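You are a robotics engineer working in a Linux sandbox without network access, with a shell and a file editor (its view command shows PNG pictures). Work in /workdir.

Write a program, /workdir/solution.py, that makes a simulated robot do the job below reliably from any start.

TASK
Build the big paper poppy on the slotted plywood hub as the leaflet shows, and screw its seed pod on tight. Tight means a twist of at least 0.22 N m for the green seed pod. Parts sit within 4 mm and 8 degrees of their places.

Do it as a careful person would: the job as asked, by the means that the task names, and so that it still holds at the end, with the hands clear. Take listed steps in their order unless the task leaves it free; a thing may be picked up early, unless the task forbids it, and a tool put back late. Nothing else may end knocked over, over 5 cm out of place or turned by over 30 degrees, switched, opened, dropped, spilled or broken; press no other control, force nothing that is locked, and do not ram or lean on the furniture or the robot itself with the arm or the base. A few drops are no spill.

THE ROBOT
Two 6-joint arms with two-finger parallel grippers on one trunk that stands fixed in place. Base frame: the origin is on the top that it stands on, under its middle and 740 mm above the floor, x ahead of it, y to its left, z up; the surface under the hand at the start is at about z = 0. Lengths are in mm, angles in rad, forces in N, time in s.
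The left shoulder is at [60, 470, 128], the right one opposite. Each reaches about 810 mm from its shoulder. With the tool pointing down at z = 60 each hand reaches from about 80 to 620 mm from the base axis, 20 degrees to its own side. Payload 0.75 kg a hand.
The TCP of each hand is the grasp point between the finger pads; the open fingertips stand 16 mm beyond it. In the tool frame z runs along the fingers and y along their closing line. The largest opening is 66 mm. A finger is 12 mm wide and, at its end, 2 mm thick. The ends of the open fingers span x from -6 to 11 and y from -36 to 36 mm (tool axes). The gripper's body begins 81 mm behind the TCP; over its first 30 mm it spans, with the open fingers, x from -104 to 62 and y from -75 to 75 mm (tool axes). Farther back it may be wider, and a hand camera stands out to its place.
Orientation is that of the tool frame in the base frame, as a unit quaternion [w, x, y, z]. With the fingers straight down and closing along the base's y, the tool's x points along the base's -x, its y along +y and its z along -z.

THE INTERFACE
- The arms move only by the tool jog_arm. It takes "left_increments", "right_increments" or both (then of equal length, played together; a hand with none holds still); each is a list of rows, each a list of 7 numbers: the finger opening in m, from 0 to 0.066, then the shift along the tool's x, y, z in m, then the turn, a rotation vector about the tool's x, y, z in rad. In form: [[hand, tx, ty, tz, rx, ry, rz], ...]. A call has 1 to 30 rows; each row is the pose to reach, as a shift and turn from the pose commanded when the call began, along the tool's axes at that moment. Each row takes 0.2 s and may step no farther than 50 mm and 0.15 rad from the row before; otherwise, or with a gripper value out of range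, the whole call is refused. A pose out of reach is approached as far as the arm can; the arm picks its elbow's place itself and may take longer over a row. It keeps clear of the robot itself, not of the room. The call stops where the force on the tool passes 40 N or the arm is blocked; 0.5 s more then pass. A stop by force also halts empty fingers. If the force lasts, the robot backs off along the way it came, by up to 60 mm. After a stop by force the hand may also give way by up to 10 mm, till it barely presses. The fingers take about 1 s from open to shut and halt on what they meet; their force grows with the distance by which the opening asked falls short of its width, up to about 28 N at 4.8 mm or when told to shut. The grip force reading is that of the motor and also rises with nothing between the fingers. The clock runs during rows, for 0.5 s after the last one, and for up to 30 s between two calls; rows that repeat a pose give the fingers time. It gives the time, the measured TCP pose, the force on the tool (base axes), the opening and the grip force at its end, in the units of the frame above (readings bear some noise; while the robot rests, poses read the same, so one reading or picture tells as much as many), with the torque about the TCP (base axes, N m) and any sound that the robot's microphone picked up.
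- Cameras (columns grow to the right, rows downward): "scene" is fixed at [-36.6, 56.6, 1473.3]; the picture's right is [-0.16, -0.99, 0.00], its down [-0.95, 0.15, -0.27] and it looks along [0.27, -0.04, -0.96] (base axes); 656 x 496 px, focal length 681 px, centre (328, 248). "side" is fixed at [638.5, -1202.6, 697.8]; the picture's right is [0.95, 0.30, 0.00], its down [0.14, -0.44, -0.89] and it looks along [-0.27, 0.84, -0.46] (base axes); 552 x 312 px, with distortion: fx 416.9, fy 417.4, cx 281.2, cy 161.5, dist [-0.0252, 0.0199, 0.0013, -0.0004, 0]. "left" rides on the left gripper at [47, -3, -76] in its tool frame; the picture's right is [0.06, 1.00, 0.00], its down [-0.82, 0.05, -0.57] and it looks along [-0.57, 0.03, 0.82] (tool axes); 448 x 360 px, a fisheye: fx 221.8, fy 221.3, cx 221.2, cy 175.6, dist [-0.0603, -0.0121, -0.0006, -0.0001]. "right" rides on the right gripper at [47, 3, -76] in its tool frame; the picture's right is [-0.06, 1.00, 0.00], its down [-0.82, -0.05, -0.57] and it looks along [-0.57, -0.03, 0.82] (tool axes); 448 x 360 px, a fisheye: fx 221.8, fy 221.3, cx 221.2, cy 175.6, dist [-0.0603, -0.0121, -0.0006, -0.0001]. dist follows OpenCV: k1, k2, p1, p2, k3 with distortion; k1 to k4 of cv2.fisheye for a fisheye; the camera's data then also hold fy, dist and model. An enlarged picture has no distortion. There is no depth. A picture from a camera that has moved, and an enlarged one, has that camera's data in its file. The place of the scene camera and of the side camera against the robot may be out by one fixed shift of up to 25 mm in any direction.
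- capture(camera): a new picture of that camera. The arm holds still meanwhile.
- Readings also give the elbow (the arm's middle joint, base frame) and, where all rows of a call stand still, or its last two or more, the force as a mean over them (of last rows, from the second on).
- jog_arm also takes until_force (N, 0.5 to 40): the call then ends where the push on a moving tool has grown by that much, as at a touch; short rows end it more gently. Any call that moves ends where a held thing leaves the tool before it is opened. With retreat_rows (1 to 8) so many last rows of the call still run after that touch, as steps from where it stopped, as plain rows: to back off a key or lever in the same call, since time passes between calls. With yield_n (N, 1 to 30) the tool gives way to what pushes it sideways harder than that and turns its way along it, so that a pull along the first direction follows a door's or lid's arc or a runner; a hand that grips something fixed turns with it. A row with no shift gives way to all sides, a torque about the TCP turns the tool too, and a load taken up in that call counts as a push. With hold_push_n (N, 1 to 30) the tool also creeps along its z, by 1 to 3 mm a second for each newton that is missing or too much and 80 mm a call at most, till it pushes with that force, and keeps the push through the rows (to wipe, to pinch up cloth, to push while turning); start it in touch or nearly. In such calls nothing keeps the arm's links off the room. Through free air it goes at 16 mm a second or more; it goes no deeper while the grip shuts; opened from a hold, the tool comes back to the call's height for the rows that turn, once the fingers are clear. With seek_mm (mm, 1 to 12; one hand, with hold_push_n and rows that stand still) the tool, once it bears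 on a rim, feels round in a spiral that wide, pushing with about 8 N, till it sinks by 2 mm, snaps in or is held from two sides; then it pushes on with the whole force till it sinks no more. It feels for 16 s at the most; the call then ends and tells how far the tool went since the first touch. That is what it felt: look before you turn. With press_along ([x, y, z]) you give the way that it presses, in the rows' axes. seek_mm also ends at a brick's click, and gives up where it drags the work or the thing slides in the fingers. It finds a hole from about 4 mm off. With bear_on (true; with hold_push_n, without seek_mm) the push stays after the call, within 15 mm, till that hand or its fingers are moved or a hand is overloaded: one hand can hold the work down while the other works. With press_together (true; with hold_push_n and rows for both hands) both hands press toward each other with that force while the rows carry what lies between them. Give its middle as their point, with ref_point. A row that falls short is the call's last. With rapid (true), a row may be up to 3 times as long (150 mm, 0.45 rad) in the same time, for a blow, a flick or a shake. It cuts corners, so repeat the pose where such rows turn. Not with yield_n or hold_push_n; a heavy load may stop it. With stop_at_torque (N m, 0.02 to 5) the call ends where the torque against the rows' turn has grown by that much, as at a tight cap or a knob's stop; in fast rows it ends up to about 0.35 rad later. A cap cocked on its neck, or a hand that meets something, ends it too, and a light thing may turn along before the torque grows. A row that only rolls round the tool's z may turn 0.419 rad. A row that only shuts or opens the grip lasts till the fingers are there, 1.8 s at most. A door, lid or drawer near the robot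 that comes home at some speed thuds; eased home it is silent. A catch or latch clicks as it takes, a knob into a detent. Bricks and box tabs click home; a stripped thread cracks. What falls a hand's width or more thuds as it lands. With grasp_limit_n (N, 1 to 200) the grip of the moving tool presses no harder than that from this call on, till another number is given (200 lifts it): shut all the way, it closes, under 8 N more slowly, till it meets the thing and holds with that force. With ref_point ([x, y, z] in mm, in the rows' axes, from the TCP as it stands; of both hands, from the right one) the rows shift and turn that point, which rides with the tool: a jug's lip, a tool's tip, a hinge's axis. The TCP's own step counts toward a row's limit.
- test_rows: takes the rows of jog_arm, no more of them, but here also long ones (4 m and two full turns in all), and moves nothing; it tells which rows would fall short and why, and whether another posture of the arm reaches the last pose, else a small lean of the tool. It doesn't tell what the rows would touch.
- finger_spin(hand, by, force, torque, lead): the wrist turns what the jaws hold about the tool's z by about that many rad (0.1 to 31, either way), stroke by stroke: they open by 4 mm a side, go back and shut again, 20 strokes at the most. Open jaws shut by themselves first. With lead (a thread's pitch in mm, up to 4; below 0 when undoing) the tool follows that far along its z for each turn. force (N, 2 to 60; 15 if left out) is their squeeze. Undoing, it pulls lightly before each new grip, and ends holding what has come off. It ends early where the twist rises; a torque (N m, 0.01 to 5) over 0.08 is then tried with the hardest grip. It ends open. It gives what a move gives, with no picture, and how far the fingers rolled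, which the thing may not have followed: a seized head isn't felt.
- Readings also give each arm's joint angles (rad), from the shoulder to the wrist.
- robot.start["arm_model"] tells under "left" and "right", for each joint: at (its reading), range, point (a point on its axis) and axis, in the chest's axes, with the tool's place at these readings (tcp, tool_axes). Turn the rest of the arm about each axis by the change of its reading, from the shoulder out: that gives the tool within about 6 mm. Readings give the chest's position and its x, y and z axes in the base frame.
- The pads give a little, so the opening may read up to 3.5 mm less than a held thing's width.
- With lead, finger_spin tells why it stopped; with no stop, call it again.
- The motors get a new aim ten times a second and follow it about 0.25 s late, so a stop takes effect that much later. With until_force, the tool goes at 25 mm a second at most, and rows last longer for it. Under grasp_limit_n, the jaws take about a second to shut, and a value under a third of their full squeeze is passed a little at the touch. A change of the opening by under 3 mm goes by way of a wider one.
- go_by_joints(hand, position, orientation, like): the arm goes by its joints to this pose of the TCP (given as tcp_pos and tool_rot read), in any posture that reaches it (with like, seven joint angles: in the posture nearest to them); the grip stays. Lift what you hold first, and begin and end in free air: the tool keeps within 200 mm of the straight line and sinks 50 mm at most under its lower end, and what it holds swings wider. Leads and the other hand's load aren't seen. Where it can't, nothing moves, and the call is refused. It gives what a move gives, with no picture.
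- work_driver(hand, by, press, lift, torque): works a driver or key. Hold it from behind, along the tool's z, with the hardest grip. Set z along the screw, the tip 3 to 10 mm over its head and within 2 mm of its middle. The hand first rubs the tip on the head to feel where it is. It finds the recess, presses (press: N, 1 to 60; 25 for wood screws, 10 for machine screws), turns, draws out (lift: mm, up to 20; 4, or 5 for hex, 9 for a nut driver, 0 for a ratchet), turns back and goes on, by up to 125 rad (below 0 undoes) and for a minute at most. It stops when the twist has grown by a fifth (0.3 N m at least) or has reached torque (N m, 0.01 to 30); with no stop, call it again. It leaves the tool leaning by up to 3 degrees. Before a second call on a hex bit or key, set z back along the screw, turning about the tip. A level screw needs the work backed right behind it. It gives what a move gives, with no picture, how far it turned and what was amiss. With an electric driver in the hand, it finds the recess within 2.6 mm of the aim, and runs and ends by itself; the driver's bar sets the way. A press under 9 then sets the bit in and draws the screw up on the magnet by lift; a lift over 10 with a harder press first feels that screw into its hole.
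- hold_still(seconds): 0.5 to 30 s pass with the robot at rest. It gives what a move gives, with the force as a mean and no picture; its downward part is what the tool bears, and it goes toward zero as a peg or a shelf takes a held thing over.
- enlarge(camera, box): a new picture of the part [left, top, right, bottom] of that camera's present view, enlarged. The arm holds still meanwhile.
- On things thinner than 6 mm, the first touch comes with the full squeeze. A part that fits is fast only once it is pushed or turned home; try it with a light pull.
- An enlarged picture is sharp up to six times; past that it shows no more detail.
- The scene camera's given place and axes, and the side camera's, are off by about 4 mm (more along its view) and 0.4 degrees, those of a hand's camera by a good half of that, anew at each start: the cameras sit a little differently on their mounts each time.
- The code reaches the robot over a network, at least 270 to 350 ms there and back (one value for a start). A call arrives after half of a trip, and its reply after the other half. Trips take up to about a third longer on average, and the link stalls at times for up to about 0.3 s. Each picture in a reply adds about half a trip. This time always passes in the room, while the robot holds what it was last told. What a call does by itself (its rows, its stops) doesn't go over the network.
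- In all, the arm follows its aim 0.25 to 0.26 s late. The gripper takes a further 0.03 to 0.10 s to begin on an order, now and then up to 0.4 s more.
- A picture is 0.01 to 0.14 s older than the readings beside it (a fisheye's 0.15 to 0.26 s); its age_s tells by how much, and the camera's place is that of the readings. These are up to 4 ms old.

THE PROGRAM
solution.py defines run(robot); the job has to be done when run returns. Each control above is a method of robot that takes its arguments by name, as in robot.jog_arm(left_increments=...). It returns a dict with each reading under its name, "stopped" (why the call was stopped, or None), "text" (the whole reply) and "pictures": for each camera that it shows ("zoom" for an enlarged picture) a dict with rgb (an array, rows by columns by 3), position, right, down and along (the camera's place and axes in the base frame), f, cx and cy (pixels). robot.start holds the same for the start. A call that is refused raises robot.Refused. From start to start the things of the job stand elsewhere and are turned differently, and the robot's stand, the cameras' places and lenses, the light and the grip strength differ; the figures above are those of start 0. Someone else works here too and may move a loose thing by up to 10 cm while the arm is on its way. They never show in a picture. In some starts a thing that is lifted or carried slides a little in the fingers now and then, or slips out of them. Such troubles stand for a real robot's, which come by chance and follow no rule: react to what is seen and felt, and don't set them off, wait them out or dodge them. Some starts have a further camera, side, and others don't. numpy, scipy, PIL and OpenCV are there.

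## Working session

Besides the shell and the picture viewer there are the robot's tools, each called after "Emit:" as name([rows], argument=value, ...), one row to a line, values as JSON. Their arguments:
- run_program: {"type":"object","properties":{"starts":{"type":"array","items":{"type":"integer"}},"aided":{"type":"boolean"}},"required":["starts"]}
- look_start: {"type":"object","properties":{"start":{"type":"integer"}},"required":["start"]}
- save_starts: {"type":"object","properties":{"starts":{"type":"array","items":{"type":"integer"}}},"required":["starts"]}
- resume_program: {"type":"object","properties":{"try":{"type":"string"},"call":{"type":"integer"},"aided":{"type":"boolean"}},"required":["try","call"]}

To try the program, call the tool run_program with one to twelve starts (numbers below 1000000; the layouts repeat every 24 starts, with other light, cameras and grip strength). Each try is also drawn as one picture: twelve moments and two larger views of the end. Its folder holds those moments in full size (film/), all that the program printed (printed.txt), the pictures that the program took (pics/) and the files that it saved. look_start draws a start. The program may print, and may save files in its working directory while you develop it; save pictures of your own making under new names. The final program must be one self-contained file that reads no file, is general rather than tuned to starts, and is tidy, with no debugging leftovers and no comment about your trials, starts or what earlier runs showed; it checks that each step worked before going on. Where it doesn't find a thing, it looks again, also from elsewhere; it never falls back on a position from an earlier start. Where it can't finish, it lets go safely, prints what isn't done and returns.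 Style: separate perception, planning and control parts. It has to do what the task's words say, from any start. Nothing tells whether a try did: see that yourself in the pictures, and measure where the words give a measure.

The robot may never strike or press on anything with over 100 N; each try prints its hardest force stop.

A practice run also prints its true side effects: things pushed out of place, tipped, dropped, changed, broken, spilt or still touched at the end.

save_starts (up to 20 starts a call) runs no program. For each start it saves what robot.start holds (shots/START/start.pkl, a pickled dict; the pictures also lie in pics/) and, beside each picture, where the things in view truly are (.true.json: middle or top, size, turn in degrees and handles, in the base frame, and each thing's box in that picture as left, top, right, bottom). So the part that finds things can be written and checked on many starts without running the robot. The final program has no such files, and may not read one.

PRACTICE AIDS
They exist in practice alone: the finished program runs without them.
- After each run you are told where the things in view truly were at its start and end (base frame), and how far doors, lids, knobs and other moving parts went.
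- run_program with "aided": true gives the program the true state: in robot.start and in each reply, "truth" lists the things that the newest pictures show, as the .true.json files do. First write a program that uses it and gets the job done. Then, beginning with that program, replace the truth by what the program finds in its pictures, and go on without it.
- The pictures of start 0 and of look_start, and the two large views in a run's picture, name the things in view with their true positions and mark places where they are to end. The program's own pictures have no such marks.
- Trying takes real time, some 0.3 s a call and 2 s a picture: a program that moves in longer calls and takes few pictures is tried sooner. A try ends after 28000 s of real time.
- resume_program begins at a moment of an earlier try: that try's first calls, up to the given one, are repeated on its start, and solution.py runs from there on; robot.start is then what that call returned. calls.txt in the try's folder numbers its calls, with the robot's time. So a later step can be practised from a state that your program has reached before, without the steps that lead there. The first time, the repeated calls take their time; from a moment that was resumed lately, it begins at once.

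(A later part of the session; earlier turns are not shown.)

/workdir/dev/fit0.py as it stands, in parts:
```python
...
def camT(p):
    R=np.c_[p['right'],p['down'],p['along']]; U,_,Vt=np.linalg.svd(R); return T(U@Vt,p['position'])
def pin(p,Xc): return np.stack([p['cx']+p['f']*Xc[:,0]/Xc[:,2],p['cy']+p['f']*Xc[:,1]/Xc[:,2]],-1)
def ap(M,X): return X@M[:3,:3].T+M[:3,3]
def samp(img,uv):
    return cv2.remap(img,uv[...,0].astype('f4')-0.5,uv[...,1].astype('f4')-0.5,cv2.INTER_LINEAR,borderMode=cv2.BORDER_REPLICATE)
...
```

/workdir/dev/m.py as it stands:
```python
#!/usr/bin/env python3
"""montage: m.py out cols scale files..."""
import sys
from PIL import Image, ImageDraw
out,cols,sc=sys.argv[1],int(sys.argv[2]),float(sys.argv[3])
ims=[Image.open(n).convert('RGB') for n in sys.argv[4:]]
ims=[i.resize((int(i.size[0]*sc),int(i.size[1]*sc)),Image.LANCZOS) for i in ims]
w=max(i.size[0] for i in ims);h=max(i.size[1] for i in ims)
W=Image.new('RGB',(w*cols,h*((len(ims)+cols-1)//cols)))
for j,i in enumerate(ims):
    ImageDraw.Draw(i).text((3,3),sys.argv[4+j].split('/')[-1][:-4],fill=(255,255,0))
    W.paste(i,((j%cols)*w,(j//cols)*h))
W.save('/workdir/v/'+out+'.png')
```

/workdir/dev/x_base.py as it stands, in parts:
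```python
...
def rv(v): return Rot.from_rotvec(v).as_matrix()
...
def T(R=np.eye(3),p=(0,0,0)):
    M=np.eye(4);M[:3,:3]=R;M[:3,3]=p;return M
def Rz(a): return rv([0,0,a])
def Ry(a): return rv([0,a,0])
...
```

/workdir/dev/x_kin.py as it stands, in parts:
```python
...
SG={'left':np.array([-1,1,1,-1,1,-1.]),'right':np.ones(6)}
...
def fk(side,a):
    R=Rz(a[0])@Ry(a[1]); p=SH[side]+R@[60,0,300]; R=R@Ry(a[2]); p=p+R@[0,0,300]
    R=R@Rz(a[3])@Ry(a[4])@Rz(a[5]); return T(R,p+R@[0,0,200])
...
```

Emit:
run_program(starts=[0], aided=true)

```text
start 0: the program ran to its end; ended at 193 s after 107 calls; force stops 0; side effects: none; picture: runs/006_start0/film.png
truly, at the start (base frame, mm): slotted plywood hub middle [425.0, -102.0, 30.0], turned 90.0 degrees; large red petal middle [220.0, 317.0, 36.0], turned 104.0 degrees; large red petal middle [519.0, 356.0, 8.0], turned 90.0 degrees; large red petal middle [255.0, 175.0, 36.0], turned 104.0 degrees; large red petal middle [439.0, 183.0, 22.0], turned -162.0 degrees; small orange petal middle [271.0, -9.0, 9.0], turned -7.0 degrees; small orange petal middle [478.0, -261.0, 9.0], turned -78.0 degrees; small orange petal middle [50.0, -302.0, 9.0], turned -123.0 degrees; small orange petal middle [515.0, -406.0, 9.0], turned -104.0 degrees; black stamen ring middle [440.0, 27.0, 6.0], turned 145.0 degrees; green seed pod middle [180.0, -105.0, 15.0], turned -108.0 degrees; large petal board middle [334.0, 214.0, 14.0], turned -76.0 degrees; small petal board middle [354.0, -304.0, 14.0], turned -90.0 degrees; leaflet middle [682.0, 4.0, 133.0], turned -92.0 degrees
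truly, at the end (base frame, mm): slotted plywood hub middle [345.0, -117.0, 30.0], turned 147.0 degrees; large red petal middle [220.0, 317.0, 36.0], turned 104.0 degrees; large red petal middle [519.0, 356.0, 8.0], turned 90.0 degrees; large red petal middle [255.0, 175.0, 36.0], turned 104.0 degrees; large red petal middle [439.0, 183.0, 22.0], turned -162.0 degrees; small orange petal middle [264.0, -9.0, 9.0], turned -14.0 degrees; small orange petal middle [478.0, -261.0, 9.0], turned -78.0 degrees; small orange petal middle [50.0, -302.0, 9.0], turned -123.0 degrees; small orange petal middle [515.0, -406.0, 9.0], turned -104.0 degrees; black stamen ring middle [440.0, 27.0, 6.0], turned 145.0 degrees; green seed pod middle [180.0, -105.0, 15.0], turned -108.0 degrees; small petal board middle [354.0, -304.0, 14.0], turned -90.0 degrees; large petal board middle [334.0, 214.0, 14.0], turned -76.0 degrees; leaflet middle [682.0, 4.0, 133.0], turned -92.0 degrees
[ 0.12 -0.47 -0.64] [-0. -0.  0.  0.  0. -0.]
[ 0.16  0.46 -0.84] [ 0. -0.  0. -0. -0.  0.]
sp 7 unreach
[421.5 -96.5  47.3] [1.1 0.6 1.2]
22.7 28.0 [421.4 -97.9  46.4] [-0.7 -0.6  4.2]
None 22.7 [ 417.5 -100.9   58.5] [-0.4 -0.3 -4.4]
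None [ 342.2 -120.7   66.9] [ 5.4  4.6 -2.4]
None [ 343.3 -118.8   47.2] [0.1 0.2 4.1]
```

```bash
cd /workdir/runs; d=$(ls -d */ | tail -1); echo $d; cd $d; ../../dev/m.py a 5 0.8 sp?.png spp?.png pod?.png hub?.png ring?.png; ../../dev/m.py b 5 0.8 l[pqr]?.png lpp?.png;  ../../dev/m.py c 3 1 g?.png gs?.png hg?.png
```

```text
006_start0/
```

View /workdir/v/a.png

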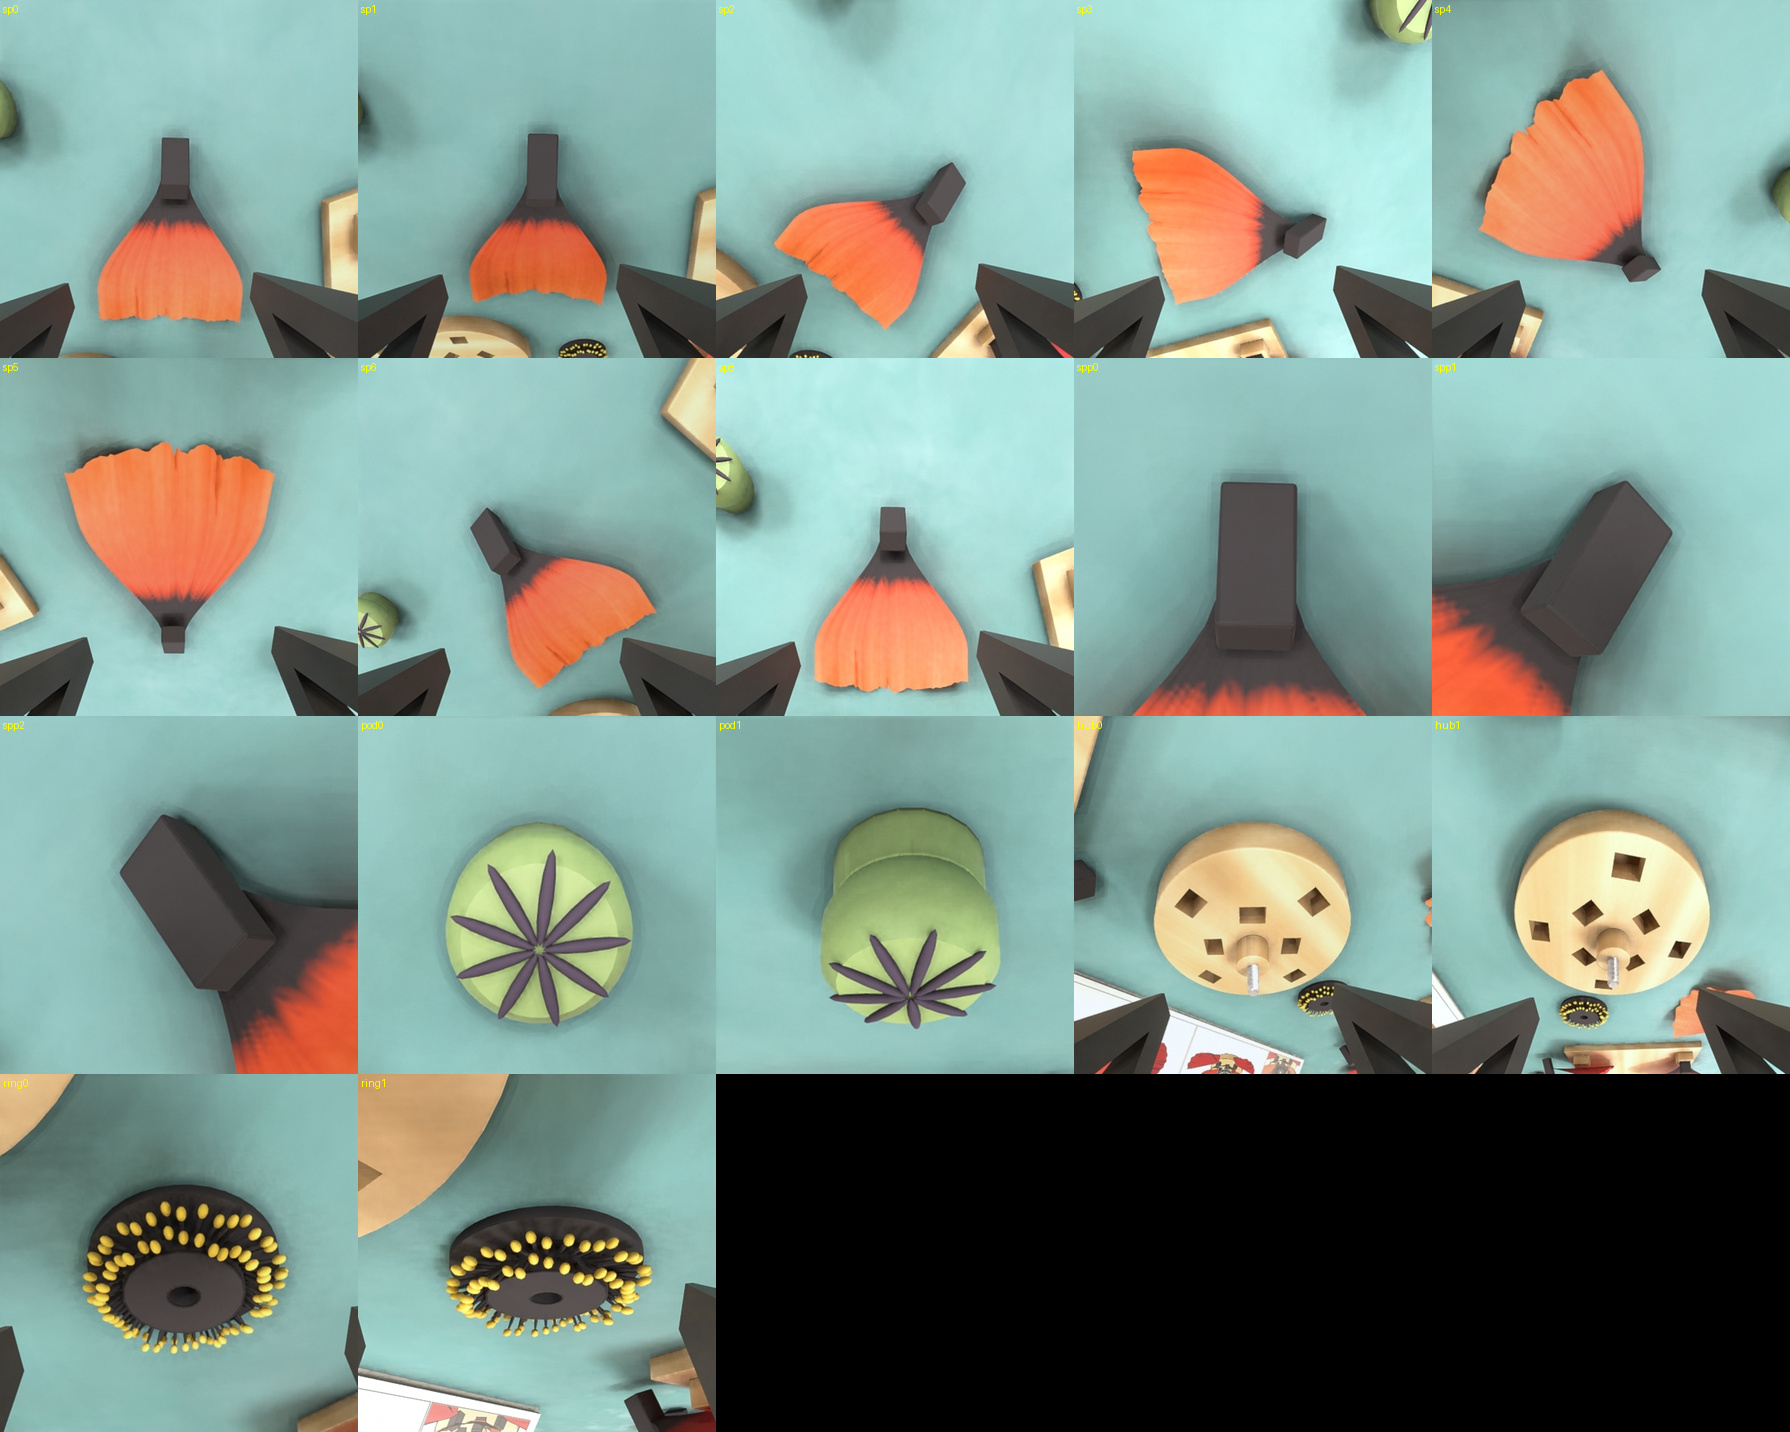

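View /workdir/v/b.png

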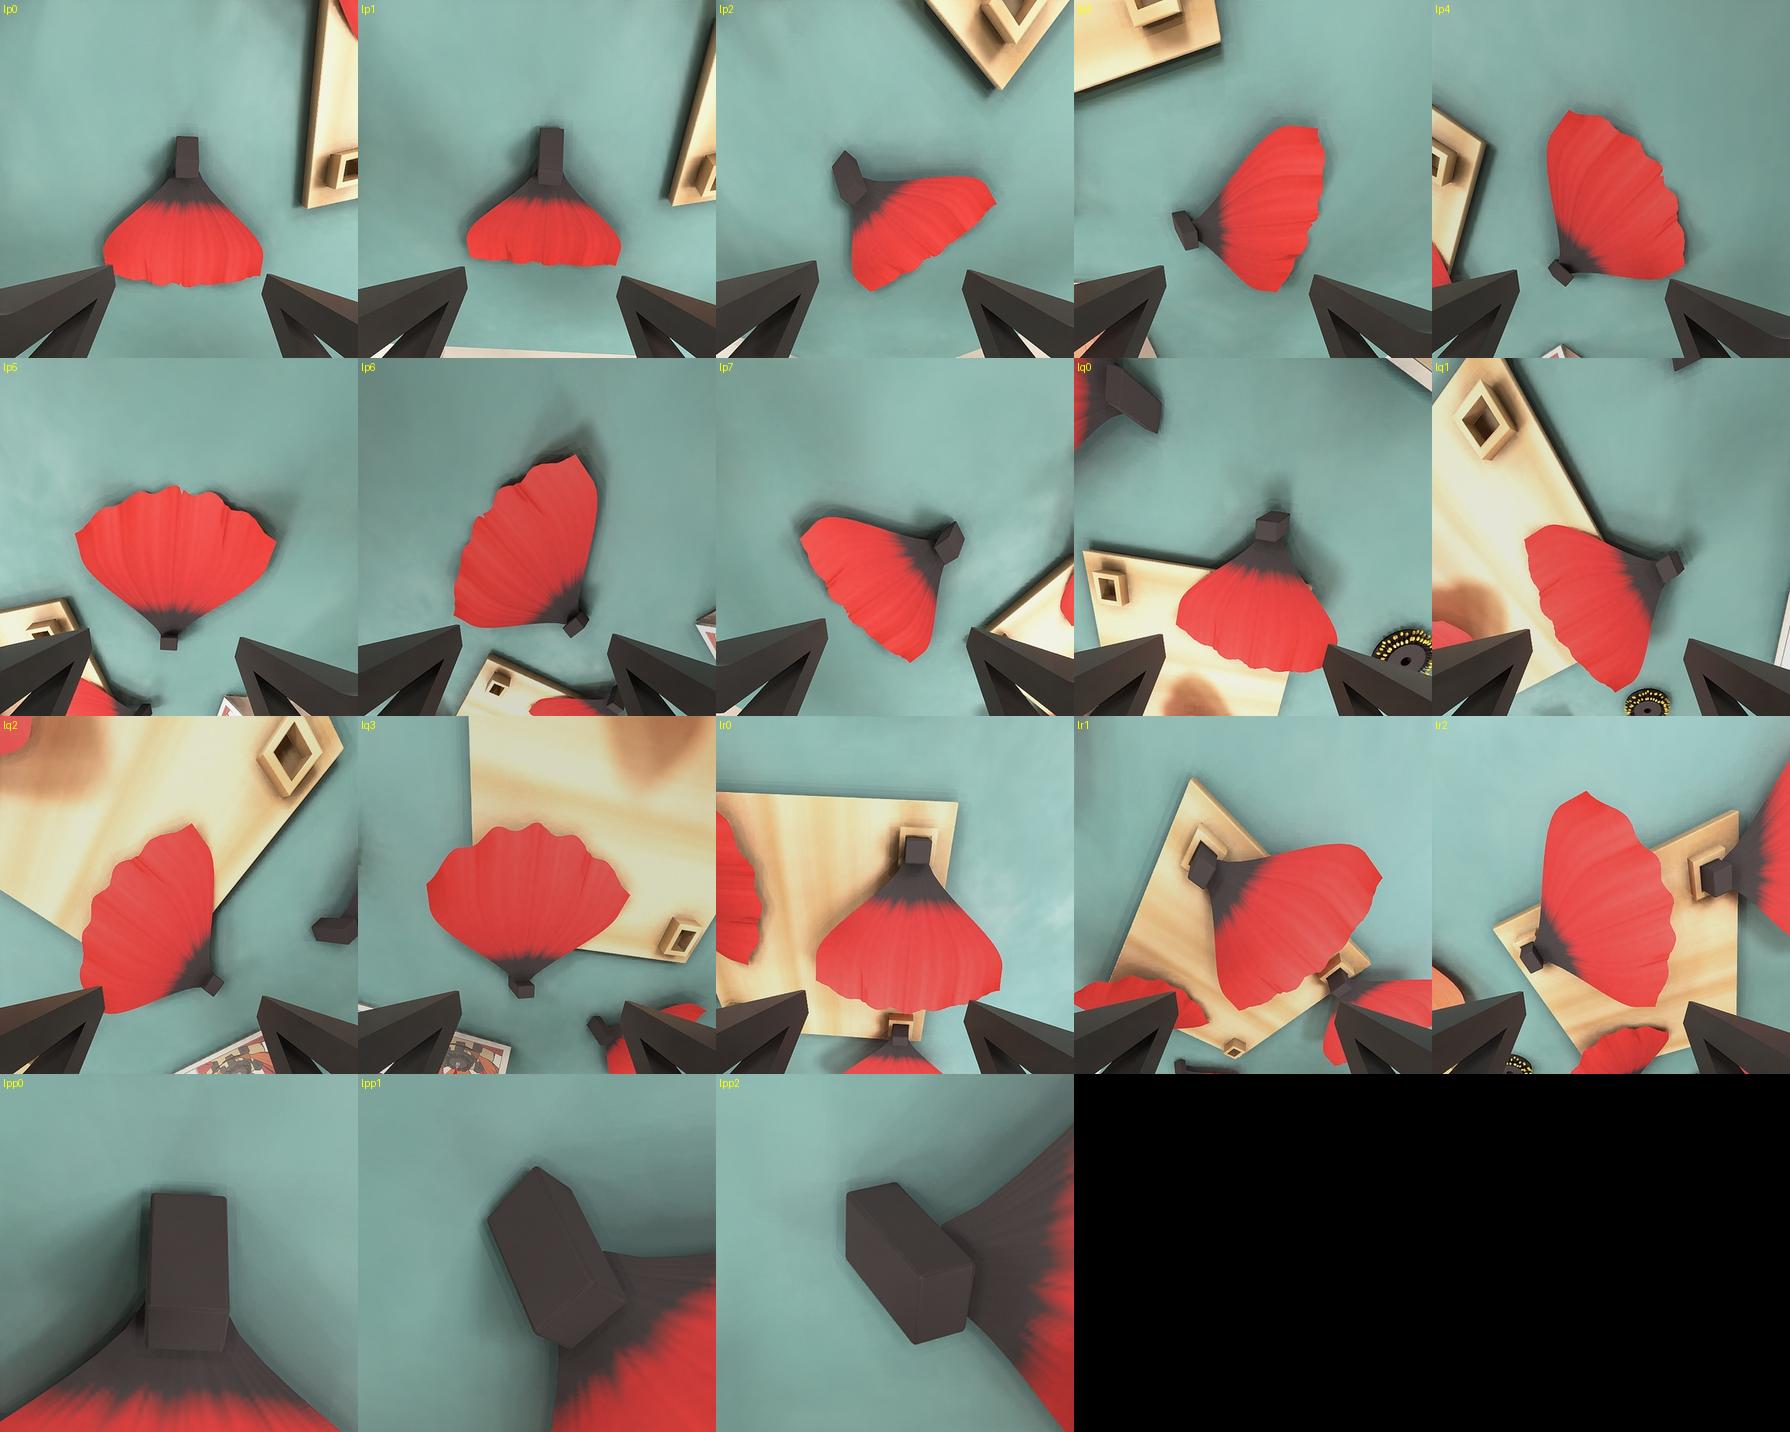

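View /workdir/v/c.png

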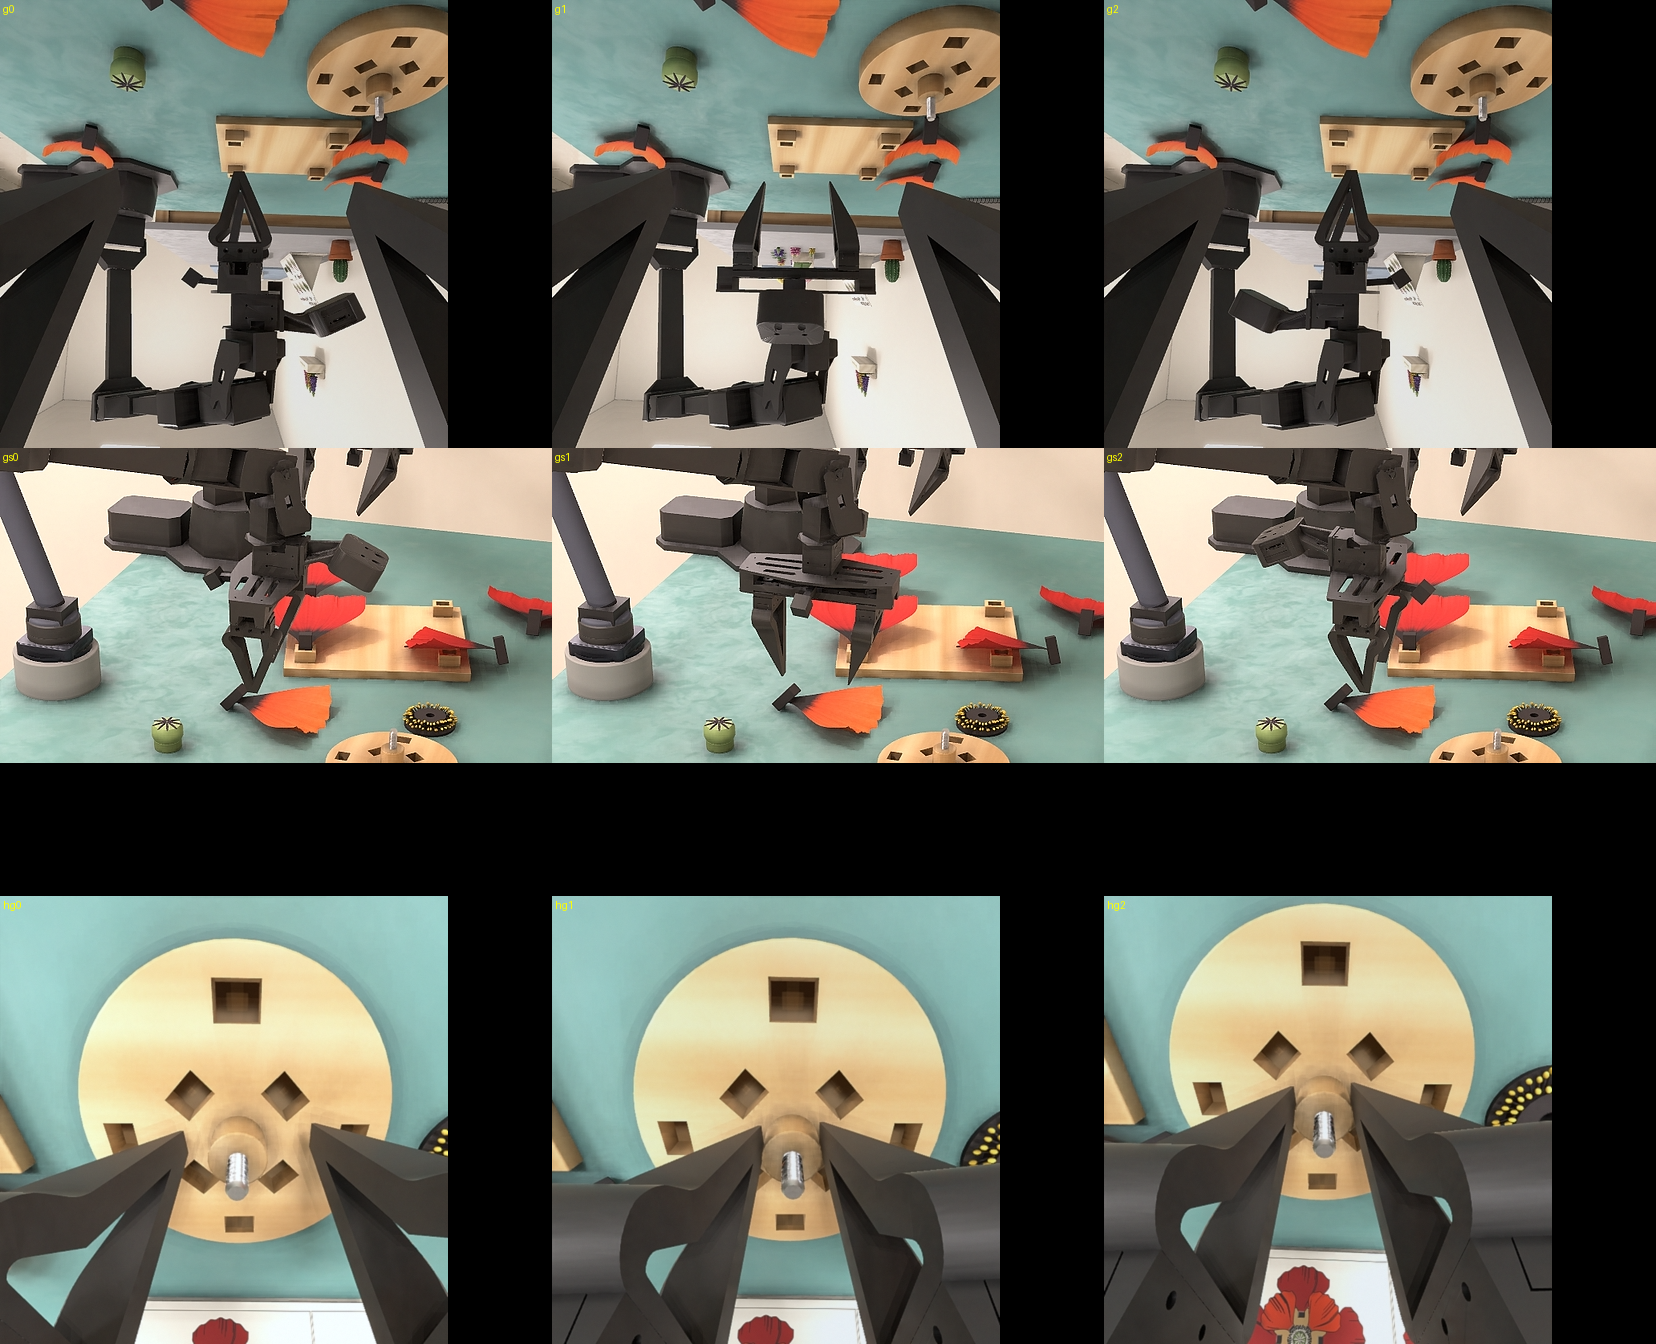

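```bash
cd /workdir
cd dev && cat > fit1.py <<'EOF'
import sys
src=open('/workdir/dev/fit0.py').read().split("if __name__")[0]; exec(src); exec(open('/workdir/dev/x_kin.py').read())
from scipy.spatial import cKDTree
from scipy.interpolate import CubicSpline
L={n:(r,k) for n,r,k in pickle.load(open('/workdir/runs/006_start0/log.pkl','rb'))}
kind=sys.argv[1]; side='right' if kind=='s' else 'left'
names=[n for n in L if n.startswith(kind+'p')]
if kind=='s':
    W=T(Rz(np.radians(-7))@Ry(np.radians(41)),[271,-9,9])@T(p=[-42.5,0,-44.5]); root,cor,tip=[6,8,25],[65,51,88],[91,0,80]
else:
    W=T(Rz(np.radians(90))@Ry(np.radians(22)),[519,356,8])@T(p=[-52.5,0,-28.5]); root,cor,tip=[6,8,20],[88,68,55],[111,0,42]
root,cor,tip=map(np.array,(root,cor,tip))
S0=np.array([root+(cor-root)*u for u in np.linspace(0,1,9)]);F0=np.array([cor+(tip-cor)*[1-(1-u)**2,u,1-(1-u)**2] for u in (.33,.66,1)])
V=[]
for n in names:
    p=L[n][0]['pictures']['zoom'];im=cv2.GaussianBlur(p['rgb'].astype('f4'),(0,0),.6); rd=L[n][1]['rd']
    a=np.delete(rd[side+'_joint angles'],2)*SG[side]; C=camT(p)
    f=(im[...,1]-im[...,0]); m=(f<8).astype('u1'); m=cv2.morphologyEx(m,cv2.MORPH_OPEN,np.ones((3,3)))
    _,lab=cv2.connectedComponents(m); u=pin(p,ap(np.linalg.inv(C)@W,np.array([[25.,0,32]])))[0].astype(int); u=np.clip(u,0,447)
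    red=(f<-60); l=np.bincount(lab[red]).argmax() if n[2]!='p' else lab[224,224]
    c=max(cv2.findContours((lab==l).astype('u1'),cv2.RETR_EXTERNAL,cv2.CHAIN_APPROX_NONE)[0],key=len)[:,0].astype(float)+.5
    from scipy.ndimage import gaussian_filter1d as g1
    cs=g1(c,1.5,axis=0,mode='wrap');t=np.roll(cs,-1,0)-np.roll(cs,1,0);nn=np.c_[-t[:,1],t[:,0]];nn/=np.linalg.norm(nn,axis=1)[:,None]+1e-9
    s=np.arange(-4,4.01,.25);pr=samp(im[...,1].copy(),cs[:,None]+nn[:,None]*s[None,:,None]);d=abs(pr[:,3:]-pr[:,:-3]);w=np.maximum(d-.6*d.max(1)[:,None],0)+1e-9
    c=cs+nn*((w*(s[3:]+s[:-3])/2).sum(1)/w.sum(1))[:,None]
    ok=(c>4).all(1)&(c<444).all(1)
    if n=='lp0': ok&=~((c[:,1]>325)&(c[:,0]<150))
    V.append(dict(n=n,p=p,a=a,E=np.linalg.inv(fk(side,a))@C,c=c[ok][::3],nn=nn[ok][::3]))
def model(x):
    w,t,h=x[:3];S=x[3:30].reshape(9,3);F=x[30:39].reshape(3,3)*[[1,1,1],[1,1,1],[1,0,1]];mir=np.array([1,-1,1])
    s=CubicSpline(np.linspace(0,1,9),S)(np.linspace(0,1,120));f=CubicSpline(np.linspace(0,1,7),np.r_[S[-1:],F,F[1::-1]*mir,S[-1:]*mir])(np.linspace(0,1,200))
    B=np.array([[i*t/2,j*w/2,k*h] for i in(-1,1) for j in(-1,1) for k in(0,1)]); return B,s,f,S,F
def pose(x,j):
    d=x[51+6*j:57+6*j];v=V[j]
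    return np.linalg.inv(fk(side,v['a']+x[39:45]/100)@v['E']@T(rv(d[:3]/100),d[3:]))@W@T(rv(x[45:48]/100),x[48:51])
def polys(x,j):
    B,s,f,S,F=model(x);M=pose(x,j);p=V[j]['p'];b=pin(p,ap(M,B)); hi=cv2.convexHull(b.astype('f4'),returnPoints=False)[:,0];hull=b[np.r_[hi,hi[0]]]
    hp=np.concatenate([hull[i]+(hull[i+1]-hull[i])*np.linspace(0,1,30)[:,None] for i in range(len(hull)-1)])
    return [hp,pin(p,ap(M,s)),pin(p,ap(M,s*[1,-1,1])),pin(p,ap(M,f))]
def res(x,both):
    out=[];B,s,f,S,F=model(x)
    for j,v in enumerate(V):
        P=polys(x,j);A_=np.concatenate([q[:-1] for q in P]);D=np.concatenate([np.diff(q,axis=0) for q in P]);wt=np.concatenate([np.full(len(q)-1,k) for q,k in zip(P,(1.5,1,1,.3))])
        _,i=cKDTree(A_+D/2).query(v['c']);e=v['c']-A_[i];tt=np.clip((e*D[i]).sum(1)/((D[i]**2).sum(1)+1e-9),0,1);e=e-D[i]*tt[:,None]
        out.append(np.linalg.norm(e,axis=1)*np.sign((e*v['nn']).sum(1))*wt[i])
        if v['n'][2]!='p':
            q=np.concatenate([P[1][25::6],P[2][25::6],P[1][-1:],P[2][-1:],P[3][::10]]);d,i=cKDTree(v['c']).query(q);out.append(((q-v['c'][i])*v['nn'][i]).sum(1)*.5)
        d=x[51+6*j:57+6*j];out.append(np.r_[d[:3]*4,d[3:]*2])
    l=np.linalg.norm(np.diff(S,axis=0),axis=1);lf=np.linalg.norm(np.diff(np.r_[S[-1:],F],axis=0),axis=1)
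    out+=[np.diff(l)*.5,np.diff(lf)*.5,np.diff(S,3,axis=0).ravel()*.2,[(S[0,0]-6)*2,x[37]],x[39:45]*.3,x[45:51]*.5]
    return np.concatenate(out)
x=np.r_[16,12,36,S0.ravel(),F0.ravel(),np.zeros(12+6*len(V))]
if side=='right': x[44]=-6.4
for fs,nf in((30,8),(8,10),(2,15),(.6,25)):
    s=least_squares(res,x,args=(1,),loss='soft_l1' if fs>1 else 'cauchy',f_scale=fs,max_nfev=nf,diff_step=None,x_scale=1.);x=s.x;print(fs,s.cost,np.median(abs(s.fun)),x[:3],flush=True)
B,s,f,S,F=model(x);print(np.round(S,1).tolist());print(np.round(F,1).tolist());print('joint',np.degrees(x[39:45]/100),'obj',x[45:51]);print('view',x[51:].reshape(-1,6).std(0))
for j,v in enumerate(V):
    im=cv2.resize(v['p']['rgb'],None,fx=2,fy=2)
    for q in polys(x,j): cv2.polylines(im,[(q*2*8).astype('i4')],False,(255,255,0),1,cv2.LINE_AA,3)
    Image.fromarray(im).save(f'/tmp/f_{v["n"]}.png')
EOF
export OMP_NUM_THREADS=1; (time python3 fit1.py s) > /tmp/s.txt 2>&1 & (time python3 fit1.py l) > /tmp/l.txt 2>&1; wait; cat /tmp/s.txt /tmp/l.txt; ./m.py a 4 0.45 /tmp/f_sp{0,2,3,5,p1,p2}.png /tmp/f_lp{0,2,4,5,p1,p2}.png
```

```text
30 941.2924189095887 0.3767676680915988 [15.52 11.82 32.16]
8 908.6311873144175 0.3755817514930879 [15.51 11.77 32.12]
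2 758.1757421804973 0.34195798148580614 [15.52 11.72 32.09]
0.6 281.4084533404301 0.26143741599347037 [15.59 11.49 32.18]
[[5.9, 8.3, 19.1], [14.4, 14.3, 28.0], [23.3, 23.9, 36.6], [30.7, 33.1, 44.1], [37.4, 41.5, 51.9], [44.2, 48.0, 59.9], [49.7, 51.0, 67.2], [55.8, 51.5, 76.2], [63.2, 51.6, 86.5]]
[[78.3, 35.5, 81.6], [85.7, 18.6, 78.3], [88.0, -0.0, 76.9]]
joint [-0.35 -0.3   0.47  0.82  0.35 -4.33] obj [-0.23 -0.15 -1.14 -0.1  -3.5  -0.13]
view [0.43 0.17 0.23 0.52 0.76 0.86]

real	0m38.709s
user	0m38.166s
sys	0m0.192s
30 15588.922345364885 1.1979366832805125 [19.37 12.55 43.75]
8 4686.827708021524 0.6285705689893593 [15.58 10.36 37.02]
2 2634.879982956645 0.5159765544606114 [15.65 10.7  36.28]
0.6 413.5034087901724 0.28270327394526595 [15.23 11.26 32.44]
[[-8.3, 12.9, 30.4], [10.9, 13.1, 22.6], [25.6, 28.7, 27.4], [49.8, 60.9, 38.3], [65.1, 69.6, 46.9], [76.1, 69.5, 54.3], [78.1, 66.8, 54.6], [86.6, 58.8, 52.3], [93.9, 49.9, 50.3]]
[[100.8, 35.1, 47.0], [105.5, 26.2, 45.8], [108.1, 0.0, 44.7]]
joint [-1.75  0.23  0.32  3.95  1.36 -0.9 ] obj [ 1.01  0.99 -0.68  0.59  8.71 -0.03]
view [1.08 2.04 0.93 2.77 0.18 2.02]

real	0m46.654s
user	0m46.094s
sys	0m0.188s
```

View /workdir/v/a.png

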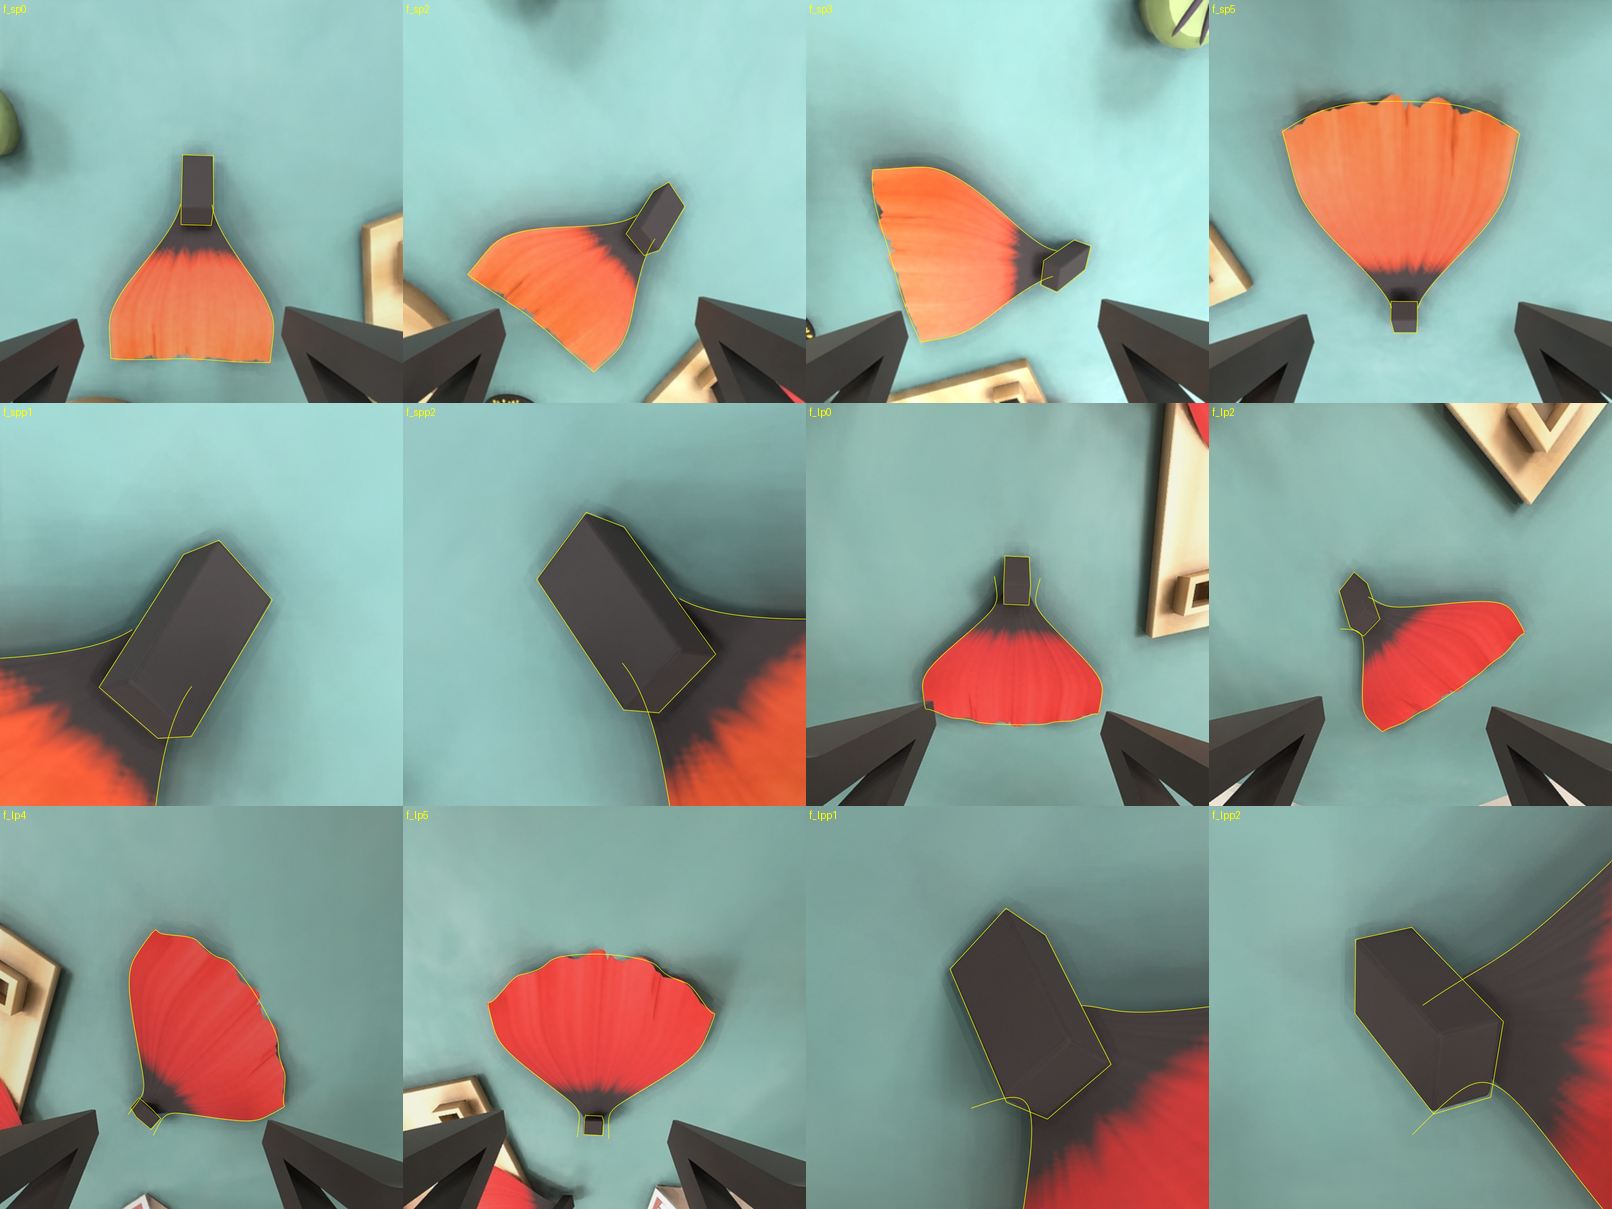

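```bash
cd /workdir/dev && python3 - <<'EOF'
s=open('fit1.py').read()
s=s.replace("V=[]\n","""if kind=='s':
    S0=np.array([[5.9, 8.3, 19.1], [14.4, 14.3, 28.0], [23.3, 23.9, 36.6], [30.7, 33.1, 44.1], [37.4, 41.5, 51.9], [44.2, 48.0, 59.9], [49.7, 51.0, 67.2], [55.8, 51.5, 76.2], [63.2, 51.6, 86.5]]);F0=np.array([[78.3, 35.5, 81.6], [85.7, 18.6, 78.3], [88.0, -0.0, 76.9]])
else:
    S0=np.array([[6,9,20],[16,18,24],[26,29,27.4],[35,41,32],[44,53,36],[54,64,41],[65,70,47],[74,70.5,52],[79,69,56]]);F0=np.array([[94,50,50],[105,26,46],[108,0,44.7]])
V=[]
""",1)
s=s.replace("B=np.array([[i*t/2,j*w/2,k*h] for i in(-1,1) for j in(-1,1) for k in(0,1)])","b=x[37];B=np.array([[i*(t/2-b*(m!=0)),j*(w/2-b*(m!=1)),h/2+k*(h/2-b*(m!=2))] for i in(-1,1) for j in(-1,1) for k in(-1,1) for m in range(3)])")
s=s.replace("[(S[0,0]-6)*2,x[37]]","[(S[0,0]-6)*10,(s[:,1].max()-(52 if kind=='s' else 71))*30]").replace("np.linspace(0,1,30)","np.linspace(0,1,12)")
s=s.replace("if side=='right': x[44]=-6.4","x[2]=33;x[37]=.4\nif side=='right': x[44]=-6.4;x[49]=-3.5\nelse: x[39:45]=np.radians([-1.75,.23,.32,3.95,1.36,-.9])*100;x[49]=8")
s=s.replace("((30,8),(8,10),(2,15),(.6,25))","((8,8),(2,10),(.6,25),(.4,25))").replace("x[:3],flush","x[:3],x[37],flush")
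s=s.replace("np.diff(l)*.5","np.diff(l)*1.").replace("return np.concatenate(out)","""out=[np.concatenate([np.ravel(o) for o in out[:-6]]),np.repeat(np.concatenate([np.ravel(o) for o in out[-6:]])/4,16)]
    return np.concatenate(out)""")
open('fit1.py','w').write(s)
EOF
export OMP_NUM_THREADS=1; (python3 fit1.py s) > /tmp/s.txt 2>&1 & (python3 fit1.py l) > /tmp/l.txt 2>&1; wait; cat /tmp/s.txt /tmp/l.txt; ./m.py a 3 0.5 /tmp/f_lp{0,2,3,5,p0,p2}.png
```

```text
8 6464.31830532152 0.5962160272147357 [15.78 11.99 32.87] 0.5661787335347862
2 793.3101193476423 0.2635557703284697 [15.82 12.62 33.03] 0.863990221084719
0.6 279.2283699887632 0.17694930561449287 [15.76 12.26 32.8 ] 0.7521613473313045
0.4 185.2039355174932 0.15836916178399257 [15.78 12.25 32.8 ] 0.7558422008303959
[[6.0, 8.3, 19.3], [13.8, 13.7, 27.7], [21.5, 21.8, 35.1], [28.6, 30.2, 41.9], [35.1, 38.6, 49.3], [42.0, 45.9, 57.0], [48.9, 50.8, 65.9], [56.2, 51.7, 76.2], [63.8, 52.0, 86.6]]
[[78.2, 36.8, 82.1], [86.2, 18.9, 78.6], [88.6, 0.0, 77.0]]
joint [-0.31 -0.23  0.23  0.92  0.14 -4.07] obj [ 0.69 -0.7  -0.85 -0.13 -0.13 -0.39]
view [0.2  0.22 0.16 0.28 0.24 0.61]
8 3473.4052743741786 0.3654287727195296 [16.56 12.48 32.94] 1.5991830591500513
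2 2018.6041750102581 0.3215929946457966 [16.59 12.6  33.28] 1.6113273226368001
0.6 367.1887963087522 0.19180564748157594 [16.52 12.47 33.12] 1.4985440306683475
0.4 223.78001683506844 0.17563666463448308 [16.53 12.53 33.2 ] 1.5706265895199003
[[6.0, 8.3, 19.3], [16.8, 17.6, 24.3], [26.0, 29.3, 28.0], [34.4, 41.0, 31.6], [42.4, 52.1, 35.4], [50.5, 61.9, 39.2], [59.3, 69.2, 43.7], [68.7, 71.0, 49.1], [77.4, 71.0, 55.7]]
[[94.8, 51.2, 51.1], [106.9, 27.4, 46.0], [110.5, 0.0, 45.4]]
joint [-1.42 -0.01 -0.02  4.05  0.62 -1.29] obj [-0.78  1.32 -0.34  0.56  0.98  0.  ]
view [1.28 2.19 0.86 3.65 1.09 4.16]
```

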